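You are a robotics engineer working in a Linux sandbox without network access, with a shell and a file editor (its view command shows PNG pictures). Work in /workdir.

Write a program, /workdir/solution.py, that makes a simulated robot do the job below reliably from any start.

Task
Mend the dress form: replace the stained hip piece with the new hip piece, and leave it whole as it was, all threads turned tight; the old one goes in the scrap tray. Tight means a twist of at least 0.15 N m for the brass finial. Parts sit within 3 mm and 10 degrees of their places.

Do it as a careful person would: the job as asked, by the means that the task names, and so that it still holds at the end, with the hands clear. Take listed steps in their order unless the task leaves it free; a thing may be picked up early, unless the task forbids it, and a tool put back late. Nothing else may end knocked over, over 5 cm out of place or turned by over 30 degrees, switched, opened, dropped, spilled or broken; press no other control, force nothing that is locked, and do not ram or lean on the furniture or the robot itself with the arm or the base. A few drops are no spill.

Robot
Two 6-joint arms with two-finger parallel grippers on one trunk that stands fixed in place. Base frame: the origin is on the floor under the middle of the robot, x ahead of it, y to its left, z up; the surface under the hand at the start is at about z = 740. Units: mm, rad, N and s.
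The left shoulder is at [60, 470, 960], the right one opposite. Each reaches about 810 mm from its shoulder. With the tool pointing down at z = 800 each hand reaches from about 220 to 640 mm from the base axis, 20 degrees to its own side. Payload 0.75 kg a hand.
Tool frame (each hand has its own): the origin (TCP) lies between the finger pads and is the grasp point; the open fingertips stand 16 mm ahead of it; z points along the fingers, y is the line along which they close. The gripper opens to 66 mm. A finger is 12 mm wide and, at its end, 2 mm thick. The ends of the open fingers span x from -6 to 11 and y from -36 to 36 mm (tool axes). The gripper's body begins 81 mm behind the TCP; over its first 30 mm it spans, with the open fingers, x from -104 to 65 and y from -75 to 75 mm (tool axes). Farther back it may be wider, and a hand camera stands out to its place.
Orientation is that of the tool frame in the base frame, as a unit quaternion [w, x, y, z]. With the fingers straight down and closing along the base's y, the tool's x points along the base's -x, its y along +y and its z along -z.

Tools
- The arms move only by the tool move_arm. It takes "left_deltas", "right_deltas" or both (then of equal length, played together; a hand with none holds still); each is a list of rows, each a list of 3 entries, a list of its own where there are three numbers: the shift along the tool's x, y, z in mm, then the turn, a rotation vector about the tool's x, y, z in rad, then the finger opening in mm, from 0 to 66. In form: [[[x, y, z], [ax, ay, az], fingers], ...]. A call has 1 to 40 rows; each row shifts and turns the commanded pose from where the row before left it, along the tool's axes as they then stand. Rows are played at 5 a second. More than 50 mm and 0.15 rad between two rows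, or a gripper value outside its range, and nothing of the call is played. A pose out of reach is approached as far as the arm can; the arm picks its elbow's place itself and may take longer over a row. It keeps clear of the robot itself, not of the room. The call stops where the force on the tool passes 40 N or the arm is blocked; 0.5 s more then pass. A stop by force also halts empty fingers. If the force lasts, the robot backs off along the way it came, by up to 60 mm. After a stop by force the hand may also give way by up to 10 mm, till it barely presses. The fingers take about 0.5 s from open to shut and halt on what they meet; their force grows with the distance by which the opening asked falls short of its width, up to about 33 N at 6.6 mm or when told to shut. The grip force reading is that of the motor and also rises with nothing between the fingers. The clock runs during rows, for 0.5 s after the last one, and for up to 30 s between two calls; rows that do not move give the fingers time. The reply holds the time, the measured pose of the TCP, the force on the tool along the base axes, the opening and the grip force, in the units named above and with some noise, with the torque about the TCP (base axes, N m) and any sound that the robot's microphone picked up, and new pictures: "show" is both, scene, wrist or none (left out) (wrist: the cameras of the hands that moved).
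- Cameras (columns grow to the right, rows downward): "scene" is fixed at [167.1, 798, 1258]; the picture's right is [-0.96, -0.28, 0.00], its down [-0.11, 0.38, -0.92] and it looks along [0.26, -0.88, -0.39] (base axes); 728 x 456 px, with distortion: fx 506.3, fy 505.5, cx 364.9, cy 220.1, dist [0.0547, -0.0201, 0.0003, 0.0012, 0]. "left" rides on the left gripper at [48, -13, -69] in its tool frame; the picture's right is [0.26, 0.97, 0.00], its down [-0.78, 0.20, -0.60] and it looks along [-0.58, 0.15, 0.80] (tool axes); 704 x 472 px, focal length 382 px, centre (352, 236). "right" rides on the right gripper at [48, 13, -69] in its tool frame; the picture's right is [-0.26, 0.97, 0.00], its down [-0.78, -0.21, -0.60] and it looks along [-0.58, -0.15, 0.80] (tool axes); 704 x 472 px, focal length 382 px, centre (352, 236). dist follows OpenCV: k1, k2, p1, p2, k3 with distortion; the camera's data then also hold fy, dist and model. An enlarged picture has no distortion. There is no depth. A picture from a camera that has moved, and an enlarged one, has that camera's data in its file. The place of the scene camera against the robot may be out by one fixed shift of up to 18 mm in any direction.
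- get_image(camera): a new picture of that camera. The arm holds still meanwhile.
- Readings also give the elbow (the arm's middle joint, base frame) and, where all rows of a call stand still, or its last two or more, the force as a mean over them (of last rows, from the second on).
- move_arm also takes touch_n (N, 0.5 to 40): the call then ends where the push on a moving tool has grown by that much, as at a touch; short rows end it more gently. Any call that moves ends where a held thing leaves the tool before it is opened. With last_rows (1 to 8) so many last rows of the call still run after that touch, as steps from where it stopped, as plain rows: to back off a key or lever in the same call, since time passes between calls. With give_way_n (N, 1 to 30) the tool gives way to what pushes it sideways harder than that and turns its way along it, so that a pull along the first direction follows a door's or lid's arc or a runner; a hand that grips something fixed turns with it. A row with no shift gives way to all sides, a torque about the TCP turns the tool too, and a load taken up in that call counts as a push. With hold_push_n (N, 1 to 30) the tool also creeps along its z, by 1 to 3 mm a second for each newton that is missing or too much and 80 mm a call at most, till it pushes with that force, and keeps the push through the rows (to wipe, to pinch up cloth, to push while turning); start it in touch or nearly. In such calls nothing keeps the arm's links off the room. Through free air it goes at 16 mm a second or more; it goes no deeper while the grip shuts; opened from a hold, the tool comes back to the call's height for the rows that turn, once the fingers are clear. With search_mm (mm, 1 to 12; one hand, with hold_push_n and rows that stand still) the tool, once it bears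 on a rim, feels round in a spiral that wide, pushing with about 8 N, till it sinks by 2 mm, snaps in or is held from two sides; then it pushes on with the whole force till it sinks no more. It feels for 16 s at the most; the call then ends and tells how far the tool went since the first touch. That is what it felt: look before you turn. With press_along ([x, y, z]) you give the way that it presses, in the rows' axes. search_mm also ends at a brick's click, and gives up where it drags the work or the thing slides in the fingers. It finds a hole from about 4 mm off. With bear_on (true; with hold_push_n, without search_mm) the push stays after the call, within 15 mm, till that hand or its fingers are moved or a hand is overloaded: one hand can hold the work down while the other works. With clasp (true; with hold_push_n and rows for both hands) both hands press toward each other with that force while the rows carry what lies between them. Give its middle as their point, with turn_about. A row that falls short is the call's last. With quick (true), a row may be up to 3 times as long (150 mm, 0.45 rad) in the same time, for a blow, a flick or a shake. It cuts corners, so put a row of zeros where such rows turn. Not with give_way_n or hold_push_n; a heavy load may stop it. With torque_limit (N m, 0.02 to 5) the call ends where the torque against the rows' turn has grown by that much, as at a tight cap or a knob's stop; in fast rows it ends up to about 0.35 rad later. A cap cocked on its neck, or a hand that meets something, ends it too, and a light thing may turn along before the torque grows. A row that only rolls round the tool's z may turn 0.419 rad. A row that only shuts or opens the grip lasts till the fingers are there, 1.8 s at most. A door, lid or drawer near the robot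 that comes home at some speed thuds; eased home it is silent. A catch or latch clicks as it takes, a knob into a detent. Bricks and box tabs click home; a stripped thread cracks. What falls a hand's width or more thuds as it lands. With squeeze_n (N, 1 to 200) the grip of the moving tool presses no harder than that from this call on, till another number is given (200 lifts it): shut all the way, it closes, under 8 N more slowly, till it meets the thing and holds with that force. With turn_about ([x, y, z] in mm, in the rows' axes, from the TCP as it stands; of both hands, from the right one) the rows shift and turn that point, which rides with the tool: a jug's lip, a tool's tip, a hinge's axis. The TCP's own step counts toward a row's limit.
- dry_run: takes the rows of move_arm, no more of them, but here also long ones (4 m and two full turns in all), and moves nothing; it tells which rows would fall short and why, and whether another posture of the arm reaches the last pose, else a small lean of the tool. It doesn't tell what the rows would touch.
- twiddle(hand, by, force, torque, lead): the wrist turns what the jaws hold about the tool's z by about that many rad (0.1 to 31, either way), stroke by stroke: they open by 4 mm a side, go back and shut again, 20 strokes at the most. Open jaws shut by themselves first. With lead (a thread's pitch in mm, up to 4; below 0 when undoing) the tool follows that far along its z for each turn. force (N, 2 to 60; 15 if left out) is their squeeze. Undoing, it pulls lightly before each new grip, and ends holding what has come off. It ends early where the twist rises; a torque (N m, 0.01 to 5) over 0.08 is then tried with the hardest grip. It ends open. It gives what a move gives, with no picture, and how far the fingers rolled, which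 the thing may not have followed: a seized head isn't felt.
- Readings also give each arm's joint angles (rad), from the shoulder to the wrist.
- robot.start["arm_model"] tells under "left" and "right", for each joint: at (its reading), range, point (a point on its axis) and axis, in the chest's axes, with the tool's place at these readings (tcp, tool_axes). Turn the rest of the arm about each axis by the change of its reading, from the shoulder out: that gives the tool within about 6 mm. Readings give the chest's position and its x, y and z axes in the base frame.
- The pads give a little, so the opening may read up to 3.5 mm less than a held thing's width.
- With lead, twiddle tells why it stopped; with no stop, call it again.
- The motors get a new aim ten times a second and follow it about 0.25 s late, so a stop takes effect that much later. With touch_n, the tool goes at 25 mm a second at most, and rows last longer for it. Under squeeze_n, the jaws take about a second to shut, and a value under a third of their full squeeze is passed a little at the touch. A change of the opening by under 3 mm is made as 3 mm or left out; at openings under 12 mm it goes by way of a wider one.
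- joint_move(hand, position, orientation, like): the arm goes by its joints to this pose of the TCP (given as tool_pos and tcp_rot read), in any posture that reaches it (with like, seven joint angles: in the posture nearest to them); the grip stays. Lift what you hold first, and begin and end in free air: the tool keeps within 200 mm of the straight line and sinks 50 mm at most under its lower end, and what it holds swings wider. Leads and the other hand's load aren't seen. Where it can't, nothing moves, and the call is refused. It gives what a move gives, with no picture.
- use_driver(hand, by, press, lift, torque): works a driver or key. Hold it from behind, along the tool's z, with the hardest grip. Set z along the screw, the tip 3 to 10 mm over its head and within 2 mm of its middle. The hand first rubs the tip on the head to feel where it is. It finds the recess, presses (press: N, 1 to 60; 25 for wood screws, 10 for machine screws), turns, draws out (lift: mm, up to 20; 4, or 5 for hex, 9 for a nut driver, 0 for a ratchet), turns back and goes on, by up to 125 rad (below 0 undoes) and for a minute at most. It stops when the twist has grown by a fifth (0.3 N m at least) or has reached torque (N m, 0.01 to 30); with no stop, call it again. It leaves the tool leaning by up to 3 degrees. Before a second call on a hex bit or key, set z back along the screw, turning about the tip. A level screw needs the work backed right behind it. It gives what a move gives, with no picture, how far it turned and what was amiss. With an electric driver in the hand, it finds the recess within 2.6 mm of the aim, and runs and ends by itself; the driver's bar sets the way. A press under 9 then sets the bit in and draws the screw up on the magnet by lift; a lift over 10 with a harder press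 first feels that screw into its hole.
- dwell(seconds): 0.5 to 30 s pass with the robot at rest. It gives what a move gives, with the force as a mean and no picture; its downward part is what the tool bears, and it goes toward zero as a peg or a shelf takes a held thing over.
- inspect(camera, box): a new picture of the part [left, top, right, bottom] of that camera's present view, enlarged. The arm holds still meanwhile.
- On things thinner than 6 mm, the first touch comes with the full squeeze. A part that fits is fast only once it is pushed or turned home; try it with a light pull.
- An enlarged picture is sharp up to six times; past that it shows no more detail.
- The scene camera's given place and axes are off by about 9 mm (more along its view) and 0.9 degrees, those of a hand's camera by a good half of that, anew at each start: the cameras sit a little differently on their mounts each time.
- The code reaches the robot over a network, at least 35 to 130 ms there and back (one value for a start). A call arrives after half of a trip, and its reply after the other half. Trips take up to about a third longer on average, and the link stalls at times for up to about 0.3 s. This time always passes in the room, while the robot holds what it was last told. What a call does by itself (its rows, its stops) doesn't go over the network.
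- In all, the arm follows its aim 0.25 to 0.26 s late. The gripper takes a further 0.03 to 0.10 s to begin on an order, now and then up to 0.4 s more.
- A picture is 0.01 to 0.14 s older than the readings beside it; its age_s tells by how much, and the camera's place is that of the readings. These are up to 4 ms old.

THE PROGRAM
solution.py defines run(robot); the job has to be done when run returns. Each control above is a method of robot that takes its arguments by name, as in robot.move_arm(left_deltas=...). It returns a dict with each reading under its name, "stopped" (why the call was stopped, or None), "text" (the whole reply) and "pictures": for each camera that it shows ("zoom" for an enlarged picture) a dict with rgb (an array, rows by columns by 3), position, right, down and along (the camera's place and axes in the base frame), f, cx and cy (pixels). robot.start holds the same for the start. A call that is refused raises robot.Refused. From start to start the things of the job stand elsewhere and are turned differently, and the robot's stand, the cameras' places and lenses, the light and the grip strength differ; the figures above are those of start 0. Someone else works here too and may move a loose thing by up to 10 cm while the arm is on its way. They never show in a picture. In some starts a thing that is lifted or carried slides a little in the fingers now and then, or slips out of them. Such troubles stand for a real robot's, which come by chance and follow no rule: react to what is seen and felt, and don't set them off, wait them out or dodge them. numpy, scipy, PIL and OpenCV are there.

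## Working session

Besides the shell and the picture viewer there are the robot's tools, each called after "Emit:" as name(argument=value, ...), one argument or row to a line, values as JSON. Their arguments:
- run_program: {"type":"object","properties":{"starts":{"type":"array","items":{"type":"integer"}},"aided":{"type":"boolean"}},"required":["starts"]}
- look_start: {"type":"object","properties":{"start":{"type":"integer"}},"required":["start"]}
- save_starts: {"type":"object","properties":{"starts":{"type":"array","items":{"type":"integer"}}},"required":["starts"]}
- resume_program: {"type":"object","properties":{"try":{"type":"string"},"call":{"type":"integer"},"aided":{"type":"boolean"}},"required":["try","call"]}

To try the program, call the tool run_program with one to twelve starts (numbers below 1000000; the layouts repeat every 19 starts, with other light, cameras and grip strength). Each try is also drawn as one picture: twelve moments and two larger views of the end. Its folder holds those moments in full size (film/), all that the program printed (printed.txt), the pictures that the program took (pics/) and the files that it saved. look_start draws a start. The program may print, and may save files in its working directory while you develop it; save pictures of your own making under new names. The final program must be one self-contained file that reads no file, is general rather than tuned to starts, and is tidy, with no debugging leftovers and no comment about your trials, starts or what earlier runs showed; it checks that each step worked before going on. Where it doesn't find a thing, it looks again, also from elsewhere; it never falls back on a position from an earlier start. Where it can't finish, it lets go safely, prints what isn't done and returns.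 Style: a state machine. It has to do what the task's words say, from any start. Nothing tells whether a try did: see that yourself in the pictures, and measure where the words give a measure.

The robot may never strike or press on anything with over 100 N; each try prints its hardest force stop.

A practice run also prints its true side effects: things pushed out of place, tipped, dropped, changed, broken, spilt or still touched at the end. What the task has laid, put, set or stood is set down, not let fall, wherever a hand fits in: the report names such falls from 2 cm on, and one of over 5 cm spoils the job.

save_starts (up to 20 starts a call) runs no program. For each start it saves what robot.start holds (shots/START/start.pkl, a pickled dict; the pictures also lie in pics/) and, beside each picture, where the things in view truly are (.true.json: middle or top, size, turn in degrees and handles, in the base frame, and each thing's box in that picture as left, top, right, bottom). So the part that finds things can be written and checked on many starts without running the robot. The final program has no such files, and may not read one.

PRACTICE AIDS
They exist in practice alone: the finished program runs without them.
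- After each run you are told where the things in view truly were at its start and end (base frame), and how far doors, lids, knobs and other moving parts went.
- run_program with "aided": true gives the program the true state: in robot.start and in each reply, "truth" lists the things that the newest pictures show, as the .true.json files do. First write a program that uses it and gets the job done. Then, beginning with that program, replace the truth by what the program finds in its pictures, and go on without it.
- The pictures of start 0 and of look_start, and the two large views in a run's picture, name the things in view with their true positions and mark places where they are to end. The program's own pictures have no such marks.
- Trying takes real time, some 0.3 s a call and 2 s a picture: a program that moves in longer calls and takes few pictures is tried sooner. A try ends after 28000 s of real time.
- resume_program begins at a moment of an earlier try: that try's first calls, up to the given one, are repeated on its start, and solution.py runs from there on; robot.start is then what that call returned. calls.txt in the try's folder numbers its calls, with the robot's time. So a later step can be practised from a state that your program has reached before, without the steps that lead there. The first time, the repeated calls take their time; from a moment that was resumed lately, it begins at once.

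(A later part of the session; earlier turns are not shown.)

```bash
cd /workdir && cat src/h_reach.py && cat src/d_fit.py
```

```text
# -------------------------------------------------- choosing arms and grips

REGRIP = 250.0  # what it costs to set a part down and take it anew


class Access:
    """How a hand gets at a part in some place: joint angles at the part, backed off from it and with it lifted."""

    def __init__(self, arm, grip, place, q, cost):
        self.arm, self.grip, self.place, self.q, self.cost = arm, grip, place, q, cost
        self.backed = self.lifted = None

    def __lt__(self, other):
        return self.cost < other.cost

    def examine(self, space, rise):
        """Tells whether the ways in and up are free, and adds to the cost where they are narrow or awkward."""
        chain, grip, tool = self.arm.chain, self.grip, self.place @ self.grip.pose
        back = trace(chain, between(tool, tool.backed(grip.backoff), 25), self.q, 0.06)
        up = trace(chain, between(tool, tool.raised(rise), 35), self.q, 0.06)
        if back is None or up is None or min(chain.wrist_bend(q) for q in (self.q, *back, *up)) < 0.15:
            return False
        gap = np.inf
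        for q, opening in [(q, grip.opening) for q in (self.q, *back[::-1])] + [(q, grip.width) for q in up]:
            gap = min(gap, space.clearance(q, opening))
            if gap < 0.5:
                return False
        self.backed, self.lifted = back[-1], up[-1]
        self.cost += 2 * max(10 - gap, 0) ** 2 + max(map(awkwardness, back + up))
        return True


class Reach:
    """Finds arms and grips that take a part to where it is wanted, if need be by way of the table."""

    def __init__(self, scene, part):
        self.scene, self.part = scene, part
        self.spaces = {arm: scene.space(arm, [part], other_home=True) for arm in scene.rig.arms}
        self.holds = list(itertools.product(scene.rig.arms, part.grips))

    def goals(self):
        """The places, each with a penalty, to which the part has to go next."""
        scene, part = self.scene, self.part
        if part is scene.old:
            return self.tray_places()
        if scene.on_post(scene.old.pose):
            return self.free_places
        return [(scene.stand.pose.raised(part.rest).spun(turn), 0.0) for turn in part.turns()]

    def tray_places(self):
        places = []
        for x, y, turn in itertools.product(range(-48, 49, 12), range(-48, 49, 12), np.radians(range(0, 360, 15))):
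            inside = Pose([x, y, 4.0], rot_z(turn))
            room = 82 - np.abs(inside(self.part.shape.corners)[:, :2]).max()
            if room > 7:
                places.append((self.scene.tray.pose @ inside, 10 * max(15 - room, 0)))
        return places

    def free_places(self):
        """Places on the table with room round them, off the lanes on which a hand comes at the hip pieces."""
        scene = self.scene
        spots = np.array([(x, y, scene.floor) for x in range(250, 560, 38) for y in range(-456, 457, 38)])
        taken = np.concatenate([b.pose(b.shape.skin) for b in scene.bodies if b is not self.part])
        inland = np.minimum(spots[:, :2] - scene.table_top[0], scene.table_top[1] - spots[:, :2]).min(1)
        room = np.minimum(KDTree(taken[:, :2]).query(spots[:, :2])[0], inland - 10)
        room -= np.abs(self.part.shape.corners[:, :2]).max()
        penalty = 3 * np.maximum(100 - room, 0) + 0.3 * np.linalg.norm(spots - scene.stand.pose.p, axis=1)
        for body in {scene.stand, scene.new} - {self.part}:
            ends = body.pose([(-280, 0, 0), (280, 0, 0)])
            penalty += 3 * np.maximum(130 - from_segment(spots[:, :2], *ends[:, :2]), 0)
        return [(Pose(spot, rot_z(turn)), cost) for spot, cost in zip(spots[room > 35], penalty[room > 35])
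                for turn in np.radians(range(0, 360, 24))]

    def accesses(self, holds, places, limit=np.inf):
        """The workable ways to have the part at one of the places in one of the holds, the cheapest first."""
        queue = []
        for arm, grip in holds:
            for k, q in arm.chain.postures([place @ grip.pose for place, _ in places]):
                place, penalty = places[k]
                cost = grip.penalty + penalty + awkwardness(q) + 0.03 * travel(arm.q, q)
                queue.append(Access(arm, grip, place, q, cost))
        heapq.heapify(queue)
        while queue and queue[0].cost < limit:
            access = heapq.heappop(queue)
            if access.backed is not None:
                yield access
            elif access.examine(self.spaces[access.arm], self.scene.rise(access.place)):
                heapq.heappush(queue, access)

    def best(self, holds, places, limit=np.inf):
        return next(self.accesses(holds, places, limit), None)

    def last_holds(self):
        """A few of the holds in which the part gets to a goal, each with the cost of that."""
        found = {}
        for access in itertools.islice(self.accesses(self.holds, self.goals[::len(self.goals) // 150 + 1]), 60):
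            found.setdefault((access.arm, access.grip), access.cost)
        return dict(itertools.islice(found.items(), 10))

    def stopovers(self):
        """Places on the table that a last hold reaches, each with the least that the way on from there costs."""
        least = {}
        for (arm, grip), cost in self.last_holds.items():
            for k, q in arm.chain.postures([place @ grip.pose for place, _ in self.free_places]):
                place, penalty = self.free_places[k]
                least[place] = min(least.get(place, np.inf), REGRIP + penalty / 3 + cost + grip.penalty + awkwardness(q))
        return least

    @functools.lru_cache(maxsize=None)
    def surcharge(self, place):
        """What the way on from a stopover costs beyond that."""
        up = self.best(self.last_holds, [(place, REGRIP + dict(self.free_places)[place] / 3)])
        return up.cost + self.last_holds[up.arm, up.grip] - self.stopovers[place] if up else np.inf

    def onward(self, hold, limit=np.inf):
        """The cost and the way to a goal, or to a place from which another hold gets the part there."""
        way = self.best([hold], self.goals, limit)
        cost = way.cost if way else limit
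        if cost > 3 * REGRIP and self.goals is not self.free_places:
            for down in itertools.islice(self.accesses([hold], list(self.stopovers.items()), cost), 200):
                if down.cost >= cost:
                    break
                if down.cost + self.surcharge(down.place) < cost:
                    cost, way = down.cost + self.surcharge(down.place), down
        return cost, way

    def way_to_take(self):
        least, best, tried = np.inf, None, set()
        for access in self.accesses(self.holds, [(self.part.pose, 0.0)]):
            if access.cost >= least:
                break
            kind = access.arm, access.grip if self.part.shape.period else access.grip.dip
            if kind not in tried:
                tried.add(kind)
                cost, way = self.onward((access.arm, access.grip), least - access.cost)
                if way:
                    least, best = access.cost + cost, access
        if best is None:
            raise Trouble(f"no hand can take the {self.part.name} where it has to go")
        return best

    def way_to_put(self, arm, grip):
        return self.onward((arm, grip.as_held(arm.carry)))[1] or self.way_to_park(arm, grip)

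    def way_to_park(self, arm, grip):
        access = self.best([(arm, grip.as_held(arm.carry))], self.free_places)
        if access is None:
            raise Trouble(f"there is no place to put the {self.part.name}")
        return access


# ------------------------------------------------- fitting shapes to pictures

EDGE_CONTRAST = 0.07


class Sighting:
    """The marks of one body in one view, with the edges found beside them."""

    CHOICES = 3

    def __init__(self, body, view, others, reach):
        self.view = view
        marks = body.shape.contour(body.pose.inv()(view.camera.p))
        places = body.pose(marks[:, :3])
        seen = view.shows(view.project(places), 2) & (view.depth(places) > 25)
        for other in others:
            seen[seen] = ~other.hides(places[seen], view.camera.p, 0.35)
        for hand in view.hands:
            seen[seen] = ~hand.hides(places[seen], view.camera.p, -0.6)
        self.marks, places = marks[seen], places[seen]
        self.uv = view.project(places)
        way = view.project(places + 0.1 * self.marks[:, 3:6] @ body.pose.R.T) - self.uv
        self.normals = unit(way) @ [[0, 1], [-1, 0]]
        self.scale = view.f / np.median(view.depth(places)) if seen.any() else 1.0
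        self.offsets, self.strengths = np.zeros((2, len(places), self.CHOICES))
        if seen.any():
            self._find_edges(max(reach * self.scale, 3.0))

    def _find_edges(self, reach):
        step = max(0.5, reach / 20, 0.05 * self.scale)
        blur = max(0.8, 1.5 * step) / step
        half_line = max(1.8, 0.9 * self.scale) / step
        pad = int(3 * blur + half_line) + 1
        across = np.arange(-int(reach / step) - pad, int(reach / step) + pad + 1) * step
        along = np.linspace(-1, 1, 5) * max(1.5, 0.5 * self.scale)
        tangents = self.normals @ [[0, -1], [1, 0]]
        at = (self.uv[:, None, None] + along[:, None, None] * tangents[:, None, None]
              + across[:, None] * self.normals[:, None, None])
        patches = self.view.sample(at, step)
        profile = ndimage.gaussian_filter1d(patches.mean(1), blur, axis=1, mode="nearest")
        slope = np.linalg.norm(np.gradient(profile, axis=1), axis=2) * 2.5 * blur
        askew = np.linalg.norm(ndimage.gaussian_filter1d(patches[:, -1] - patches[:, 0], blur, axis=1), axis=2)
        light = profile[..., 0]
        sides = [ndimage.shift(light, (0, d), order=1, mode="nearest") for d in (-half_line, half_line)]
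        dark = (sides[0] + sides[1]) / 2 - light - 0.3 * np.abs(sides[0] - sides[1])
        response = np.where(self.marks[:, 6:] > 0, 1.5 * dark, slope)
        before, here, after = (response[:, pad + d:len(across) - pad + d] for d in (-1, 0, 1))
        contrast = np.maximum(here - 0.5 * askew[:, pad:-pad], 0) * ((here > before) & (here >= after))
        best = np.argsort(-contrast, axis=1)[:, :self.CHOICES]
        before, here, after, contrast = (np.take_along_axis(a, best, 1) for a in (before, here, after, contrast))
        fraction = np.clip(0.5 * (after - before) / np.maximum(2 * here - before - after, 1e-6), -0.5, 0.5)
        self.offsets = across[pad + best] + fraction * step
        self.strengths = contrast ** 2 / (contrast ** 2 + EDGE_CONTRAST ** 2)

    def pull(self, pose, camera, spread):
        """For each mark: how far off its edge lies (px), how sure that is, and the slopes by a nudge."""
        places = pose(self.marks[:, :3])
        x = camera.inv()(places)
        uv = self.view.f * x[:, :2] / x[:, 2:] + self.view.centre
        gaps = self.offsets - ((uv - self.uv) * self.normals).sum(1)[:, None]
        sigma = np.hypot(0.6, spread * self.scale)
        votes = self.strengths * np.exp(-0.5 * (gaps / sigma) ** 2)
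        total = votes.sum(1)
        by_x = np.c_[self.normals, -(self.normals * x[:, :2]).sum(1) / x[:, 2]] * self.view.f / x[:, 2:]
        gap = (votes * gaps).sum(1) / np.maximum(total, 1e-9)
        return gap, total / (total + 0.25) / (2 * sigma) ** 2, places, by_x @ camera.R.T, votes.max(1)


class Fit:
    """Moves bodies, and each view a little, until the bodies' marks lie on edges in the pictures.

    Each body comes with the spread (mm, rad; base axes) of its pose as it is given.
    """

    VIEW_SPREAD, FEW_MARKS = np.array([0.7] * 3 + [0.001] * 3), 30

    def __init__(self, spreads, views, others=(), reach=6.0, view_spread=1.0):
        self.bodies, self.views, self.others = list(spreads), list(views), list(others)
        self.pairs = list(itertools.product(range(len(self.bodies)), range(len(self.views))))
        self.spread = np.concatenate([*spreads.values(), *[self.VIEW_SPREAD * view_spread] * len(views)])
        self.state = np.zeros((len(self.bodies) + len(self.views), 6))
        self.cameras = [v.camera for v in views]
        while True:
            self._descend(reach)
            if reach < 1.0:
                break
            reach *= 0.42

    def pose(self, body):
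        nudge = self.state[self.bodies.index(body)]
        turned = rot_exp(nudge[3:]) @ body.pose.R
        return Pose(body.middle + nudge[:3] - turned @ body.shape.middle, turned)

    def score(self, body):
        """The share of the body's visible marks that lie on an edge."""
        return self._support[self.bodies.index(body)].sum() / max(self._count[self.bodies.index(body)].sum(), self.FEW_MARKS)

    def in_sight(self, body):
        return self._count[self.bodies.index(body)].sum() >= self.FEW_MARKS

    def _descend(self, reach):
        count = len(self.bodies)
        placed = [b.at(self.pose(b)) for b in self.bodies]
        views = [v.nudged(d) for v, d in zip(self.views, self.state[count:])]
        self.sightings = [Sighting(placed[i], views[k], placed[:i] + placed[i + 1:] + self.others, reach)
                          for i, k in self.pairs]
        self._support, self._count = np.zeros((2, count, len(views)))
        for spread in np.geomspace(reach / 2, reach / 5, 6):
            H, g = np.diag(self.spread ** -2.0), -self.state.ravel() / self.spread ** 2
            poses = [self.pose(b) for b in self.bodies]
            cameras = [v.camera.nudged(d) for v, d in zip(self.views, self.state[count:])]
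            for (i, k), sighting in zip(self.pairs, self.sightings):
                gap, weight, places, slope, votes = sighting.pull(poses[i], cameras[k], max(spread, 0.15))
                J = np.c_[slope, np.cross(places - poses[i](self.bodies[i].shape.middle), slope),
                          -slope, -np.cross(places - cameras[k].p, slope)]
                index = np.r_[6 * i:6 * i + 6, 6 * (count + k):6 * (count + k) + 6]
                H[np.ix_(index, index)] += (J.T * weight) @ J
                g[index] += J.T @ (weight * gap)
                self._support[i, k], self._count[i, k] = votes.sum(), len(votes)
            self.state += 1.3 * np.linalg.solve(H, g).reshape(-1, 6)


def spread(shift, rise, tilt, yaw):
    """How well a pose is known: mm sideways, mm in height, degrees of tilt and of yaw."""
    return np.r_[shift, shift, rise, np.radians([tilt, tilt, yaw])] + 1e-6


def edge_evidence(view, reach, level, others):
    """For eight directions, how far each pixel speaks for or against an edge within reach; zero where hidden."""
    dx, dy = (cv2.Sobel(view.tones(1.5), -1, *order) * 0.4 for order in ((1, 0), (0, 1)))
    xx, xy, yy = (dx * dx).sum(2), (dx * dy).sum(2), (dy * dy).sum(2)
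    strength, twice = (xx + yy) / (xx + yy + (1.3 * EDGE_CONTRAST) ** 2), np.arctan2(2 * xy, xx - yy)
    disc = cv2.getStructuringElement(cv2.MORPH_ELLIPSE, (2 * int(np.clip(reach, 1, 15)) + 1,) * 2)
    maps = np.array([cv2.dilate(strength * np.maximum(np.cos(twice - k * np.pi / 4), 0) ** 3, disc) for k in range(8)])
    maps = np.array([cv2.blur(m, disc.shape) for m in maps - 0.15 - 0.8 * maps.mean(0)])
    cells = np.mgrid[4:view.size[0]:8, 4:view.size[1]:8].T
    ground = view.on_level(cells.reshape(-1, 2), level)
    hidden = np.any([b.hides(ground, view.camera.p, -2.0) for b in (*view.hands, *others)], axis=0)
    shown = 1 - cv2.dilate(hidden.reshape(cells.shape[:2]).astype(np.float32), None)
    return maps * cv2.resize(shown, tuple(view.size))


def scan(shape, attitudes, area, views, others, count=3):
    """The poses, among the attitudes shifted all over an area (low and high x, y), that the edges speak for most."""
    step = float(np.clip(shape.radius / 11, 2.0, 14.0))
    grid = np.mgrid[area[0][0]:area[1][0]:step, area[0][1]:area[1][1]:step, 0:1][..., 0].transpose(1, 2, 0)
    width, level = max(int(110 / step), 20), attitudes[0](shape.middle)[2]
    tiles = [np.s_[i:i + width, j:j + width] for i in range(0, len(grid), width) for j in range(0, grid.shape[1], width)]
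    total = np.zeros((len(attitudes), *grid.shape[:2]), np.float32)
    for view in views:
        camera = view.camera
        distance = np.linalg.norm(view.on_level(view.centre, level) - camera.p)
        maps = edge_evidence(view, 0.7 * step * view.f / min(distance, 600), level, others)
        maps = np.pad(maps, ((0, 0), (1, 1), (0, 0))).reshape(-1, view.size[0])
        for tile in tiles:
            places = grid[tile].reshape(-1, 3)
            middles = places + level * UP
            if not (view.shows(view.project(middles), -shape.radius / 2) & (view.depth(middles) > 50)).any():
                continue
            shifts = (places @ camera.R).astype(np.float32).T[:, :, None]
            for k, attitude in enumerate(attitudes):
                marks = shape.sketch(tuple(np.round(5 * unit((camera.p - middles.mean(0)) @ attitude.R))))
                local = camera.inv() @ attitude
                x, tangents = local(marks[:, :3]), marks[:, 3:6] @ local.R.T
                normals = np.cross(x + shifts.mean(1).T, tangents)
                layer = np.round(np.arctan2(normals[:, 1], normals[:, 0]) * 8 / np.pi) % 8
                u, v, depth = shifts + x.T[:, None].astype(np.float32)
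                scale = view.f / np.maximum(depth, 30)
                row = np.clip(v * scale + np.float32(view.centre[1] + 1), 0, int(view.size[1]) + 1)
                found = cv2.remap(maps, u * scale + np.float32(view.centre[0]),
                                  row + (layer * (view.size[1] + 2)).astype(np.float32), cv2.INTER_NEAREST)
                total[k][tile] += found.mean(1).reshape(grid[tile].shape[:2])
    best = total.max(0)
    peaks = np.argwhere((best == ndimage.maximum_filter(best, 7)) & (best > 0.6 * best.max()))
    peaks = sorted(map(tuple, peaks), key=lambda peak: -best[peak])[:count]
    return [attitudes[total[:, i, j].argmax()].shifted(grid[i, j]) for i, j in peaks]
```

```bash
cd /workdir && cat dev/dbg.py && cat dev/lg.sh && cat dev/ed.py && cat dev/lib.py
```

```text
"development logging: wraps the program's classes"
import sys; sys.path.insert(0,'/workdir/dev')
import lib, pickle, time, os
from lib import *
LOG=open('log.txt','w',buffering=1)
G=dict(rig=None,T={},n=0,calls=0)
def log(*a): print(f"{G['rig'].reply['time_s'] if G['rig'] else 0:6.1f}",*a,file=LOG)
lib.log=log
def wrapm(cls,name,fn):
    old=getattr(cls,name)
    setattr(cls,name,lambda s,*a,**k: fn(old,s,*a,**k))
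def _init(old,s,robot):
    class W:
        def __getattr__(w,k):
            f=getattr(robot,k)
            if not callable(f) or k=='Refused': return f
            def g(*a,**kw): G['calls']+=1;return f(*a,**kw)
            return g
    old(s,W());G['rig']=s
wrapm(Rig,'__init__',_init)
def _note(old,s,r):
    old(s,r)
    for t in r.get('truth',[]): G['T'][t['name']]=t
    if r['stopped']: log('STOP',r['stopped'])
wrapm(Rig,'note',_note)
def d6(a,b): d=a.to(b);return np.r_[d[:3],np.degrees(d[3:])].round(1)
def ps(p): return f"{p.p.round(1)} yaw{np.degrees(p.yaw()):.0f} tilt{p.tilt():.1f}"
def draw(v,bodies,others=(),size=520):
    S=[Sighting(b,v,[o for o in list(bodies)+list(others) if o is not b],1.0) for b in bodies]
    im=v.rgb[...,::-1].copy();im=(255*(im/255.)**0.8).astype(np.uint8)
    for b,s in zip(bodies,S):
        votes=s.pull(b.pose,v.camera,0.2)[4]
        for u,k in zip(s.uv,votes): cv2.circle(im,tuple((u*16).astype(int)),20,(0,255,0) if k>0.4 else (0,0,255),-1,cv2.LINE_AA,4)
    return im
os.makedirs('f',exist_ok=True)
def _fit(old,s,spreads,views,others=(),reach=6.0,*a,**k):
    old(s,spreads,views,others,reach,*a,**k);G['n']+=1
    log(f"  fit#{G['n']}",len(views),' | '.join(f"{b.name} s{s.score(b):.2f} n{int(s._count[i].sum())} d{d6(b.pose,s.pose(b))} sd{s.doubt(b)[:3].round(1)}" for i,b in enumerate(s.bodies)))
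    if len(views)<=4:
        B=[b.at(s.pose(b)) for b in s.bodies]
        cv2.imwrite(f"f/{G['n']:03d}.jpg",np.hstack([draw(v.nudged(d),B,others) for v,d in zip(views,s.state[len(B):])]),[1,80])
        if G.get('keep'):
            W=[copy.copy(v) for v in views]
            for w in W: w._tones={};w.hands=[Body(h.name,None,h.pose) for h in w.hands];w.rgb=cv2.imencode('.jpg',w.rgb,[1,97])[1]
            pickle.dump(dict(views=W,bodies=[(b.name,b.pose,s.pose(b),spreads[b],b.shape.height) for b in s.bodies],others=[(b.name,b.pose) for b in others],T=dict(G['T'])),open(f"f/{G['n']:03d}.pkl",'wb'))
wrapm(Fit,'__init__',_fit)
def _go(old,s,arm,q,**k):
    t=time.time();old(s,arm,q,**k);log('  go',arm.hand,q.round(2),'err',d6(arm.tool,arm.chain.true_pose(q))[:3])
wrapm(Scene,'go',_go)
def _solve(old,s):
    n=old(s);log('calib',n,len(s.points),[round(s.doubt(c,c.postures([Pose([450,60*c.side,970],aim(-45*c.side,70))])[0][1]).item(),1) for c in s.chains]);return n
wrapm(Calibration,'solve',_solve)
def _settle(old,s,goal,*a,**k):
    c=G['calls'];b=d6(s.tool,goal);m=old(s,goal,*a,**k);log('  settle',s.hand,b,'->',d6(s.tool,goal),f"miss {m:.1f} n{G['calls']-c}");return m
wrapm(Arm,'settle',_settle)
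def _glide(old,s,goal,*a,**k):
    old(s,goal,*a,**k);log('  glide',s.hand,goal.p.round(0),'left',d6(s.tool,goal),'F',s.rig.reply[s.hand+'_force'])
wrapm(Arm,'glide',_glide)
def _jaws(old,s,o,**k):
    old(s,o,**k);log('  jaws',s.hand,o,k,s.opening)
wrapm(Arm,'set_jaws',_jaws)
def truth(): return '; '.join(f"{k[:14]} {t['centre']} {t['yaw']} {t['tilt']}" for k,t in G['T'].items() if 'centre' in t and 'leaf' not in k)
def dump(sc,name,J=None,state='decide'):
    pickle.dump(dict(state=state,time=sc.rig.reply['time_s'],pos=[sc.rig.reply[h+'_tool_pos'] for h in HANDS],tight=J and J.tight,grip=J and J.hands.grip,missing=J and [b.name for b in J.missing],poses={b.name:b.pose for b in sc.bodies},floor=sc.floor,top=sc.table_top,stack={b.name:z for b,z in sc.stack.items()},T=G['T'],calls=G['calls'],
        arms=[dict(faults=a.chain.faults,q=a.q,command=a.command,friction=a.friction,doubt=a.doubt,drift=a.drift,jaws=a.jaws,held=a.held and a.held.name,carry=a.carry) for a in sc.rig.arms],
        start={k:v if k!='pictures' else {h:dict(p,rgb=np.zeros(p['rgb'].shape[:2]+(0,),np.uint8)) for h,p in v.items()} for k,v in sc.rig.robot.start.items()}),open(name,'wb'))

def _state(name):
    def w(old,s):
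        G['job']=s;log(f"== {name} call {G['calls']}",s.part.name if s.part and name in('take','put') else '');log('   T',truth())
        if name in('decide','recover','put') and s.explored: dump(s.scene,f"s{G['calls']}.pkl",s,name)
        try: return old(s)
        except Exception as e: log('!!',repr(e));raise
    wrapm(Job,name,w)
for n in 'explore decide unscrew take put tighten inspect recover'.split(): _state(n)
def _way(old,s,*a):
    t=time.time();w=old(s,*a);log(f'  way {w.arm.hand} dip{w.grip.dip} az{heading((w.place@w.grip.pose).R@[-1,0,1]):.0f} cost{w.cost:.0f}',ps(w.place),f'{time.time()-t:.0f}s');return w
wrapm(Reach,'way_to_take',_way);wrapm(Reach,'way_to_put',_way)
def _meas(old,s,*a):
    old(s,*a);log(f'  height {s.height:.2f} stand',ps(s.scene.stand.pose),[(G['T'].get(k,{}).get('centre'),G['T'].get(k,{}).get('yaw')) for k in('dress form stand','brass finial')])
wrapm(Wrench,'measure',_meas)
def _swing(old,s,az,**k):
    old(s,az,**k)
    if s.arm.jaws==0: log(f'  swing {az:.0f} twist {s.arm.twist:.2f} open {s.arm.opening} off',d6(s.arm.tool,s.pose(az))[:3],'F',s.scene.rig.reply[s.arm.hand+'_force'],'H',s.helper.tool.p.round(1),s.scene.rig.reply[s.helper.hand+'_force'])
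wrapm(Wrench,'swing',_swing)
def resume(robot,path):
    D=pickle.load(open(path,'rb'))
    class W:
        def __getattr__(s,k): return getattr(robot,k)
    w=W();w.start=D['start']
    J=Job(w);sc=J.scene;by={b.name:b for b in sc.bodies}
    for b in sc.bodies: b.pose=D['poses'][b.name]
    sc.floor=D['floor'];sc.table_top=D.get('top',([260,-500],[900,500]));sc.stack={by[n]:z for n,z in D['stack'].items()};G['T']=D['T'];G['calls']=D['calls']
    for a,d in zip(J.rig.arms,D['arms']):
        a.chain.faults=d['faults'];a.q=d['q'];a.command=d['command'];a.friction=d['friction'];a.doubt=d['doubt'];a.drift=d['drift'];a.jaws=d['jaws'];a.held=d['held'] and by[d['held']];a.carry=d['carry']
    J.explored=True;J.tight=D['tight'];J.hands.grip=D['grip'];J.missing=[by[n] for n in D['missing']]
    J.rig.note(J.rig.robot.dwell(seconds=0.5))
    J.state=State[D.get('state','decide').upper()]
    return J

SERVO=open('servo.pkl','wb')
def _play(old,s,rows,*a,**k):
    q0=s.q
    old(s,rows,*a,**k);r=s.rig.reply
    pickle.dump(dict(hand=s.hand,t=r['time_s'],q0=q0,q=s.q,command=s.command,F=r[s.hand+'_force'],M=r[s.hand+'_wrist_torque'],held=bool(s.held),jaws=s.jaws,n=len(rows),tag=G.get('tag'),friction=s.friction),SERVO);SERVO.flush();G['tag']=None
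wrapm(Arm,'play',_play)
def _follow(old,s,path,free=True,relax=True,**k):
    G['tag']=('follow',np.array([s.q,*path])[-5:],free,relax);return old(s,path,free,relax,**k)
wrapm(Arm,'follow',_follow)
def _nudge(old,s,q,*a,**k):
    G['tag']=('nudge',np.array([s.q,q]),True,True);return old(s,q,*a,**k)
wrapm(Arm,'nudge',_nudge)
def main(robot,path=None):
    try:
        if robot.start['time_s']>0:
            if path is None:
                for f in sorted(glob.glob('/workdir/runs/*/s[0-9]*.pkl'),reverse=True):
                    D=pickle.load(open(f,'rb'))
                    if abs(D.get('time',-9)-robot.start['time_s'])<1.0 and np.abs(np.array(D['pos'])-[robot.start[h+'_tool_pos'] for h in HANDS]).max()<1.5: path=f;break
            log('resume',path);J=resume(robot,path);J.run(J.state)
        else: Job(robot).run()
    finally: log('END',truth())
#!/bin/bash
# lg.sh RUN_START [from-time [to-time]] : compact log (runs of fits at one time are cut to the first three)
awk -v a=${2:-0} -v b=${3:-99999} '$1>=a && $1<=b' /workdir/runs/$1/log.txt | grep -v '   T' | awk '{if($2~/^fit#/){k++; if(k>3){if(k==4)print "  ..";next}} else k=0; print}' | sed -E 's/ sd\[[^]]*\]//g; s/ +/ /g; s/\[ /[/g; s/ \]/]/g; s/-0\. /0 /g; s/([0-9])\.([] ])/\1\2/g; s/\.0,/,/g; s/\.0\]/]/g; s/ piece//g; s/\] left \[([^ ]+ [^ ]+ [^] ]+)[^]]*\] F/] rest[\1] F/' | cut -c1-${W:-130}
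def edit(p,*pairs):
    p='/workdir/'+p;s=open(p).read()
    for a,b in pairs:
        if isinstance(a,tuple):
            i=s.index(a[0]);j=s.index(a[1],i) if a[1] else len(s);s=s[:i]+b+s[j:]
        else:
            assert a in s,(p,a);s=s.replace(a,b)
    open(p,'w').write(s)
import glob,os
import numpy as np
np.set_printoptions(precision=2,suppress=True,linewidth=180)
__name__="lib"
for _f in sorted(glob.glob('/workdir/src/*.py')):
    exec(compile(open(_f).read(),_f,'exec'),globals())
```

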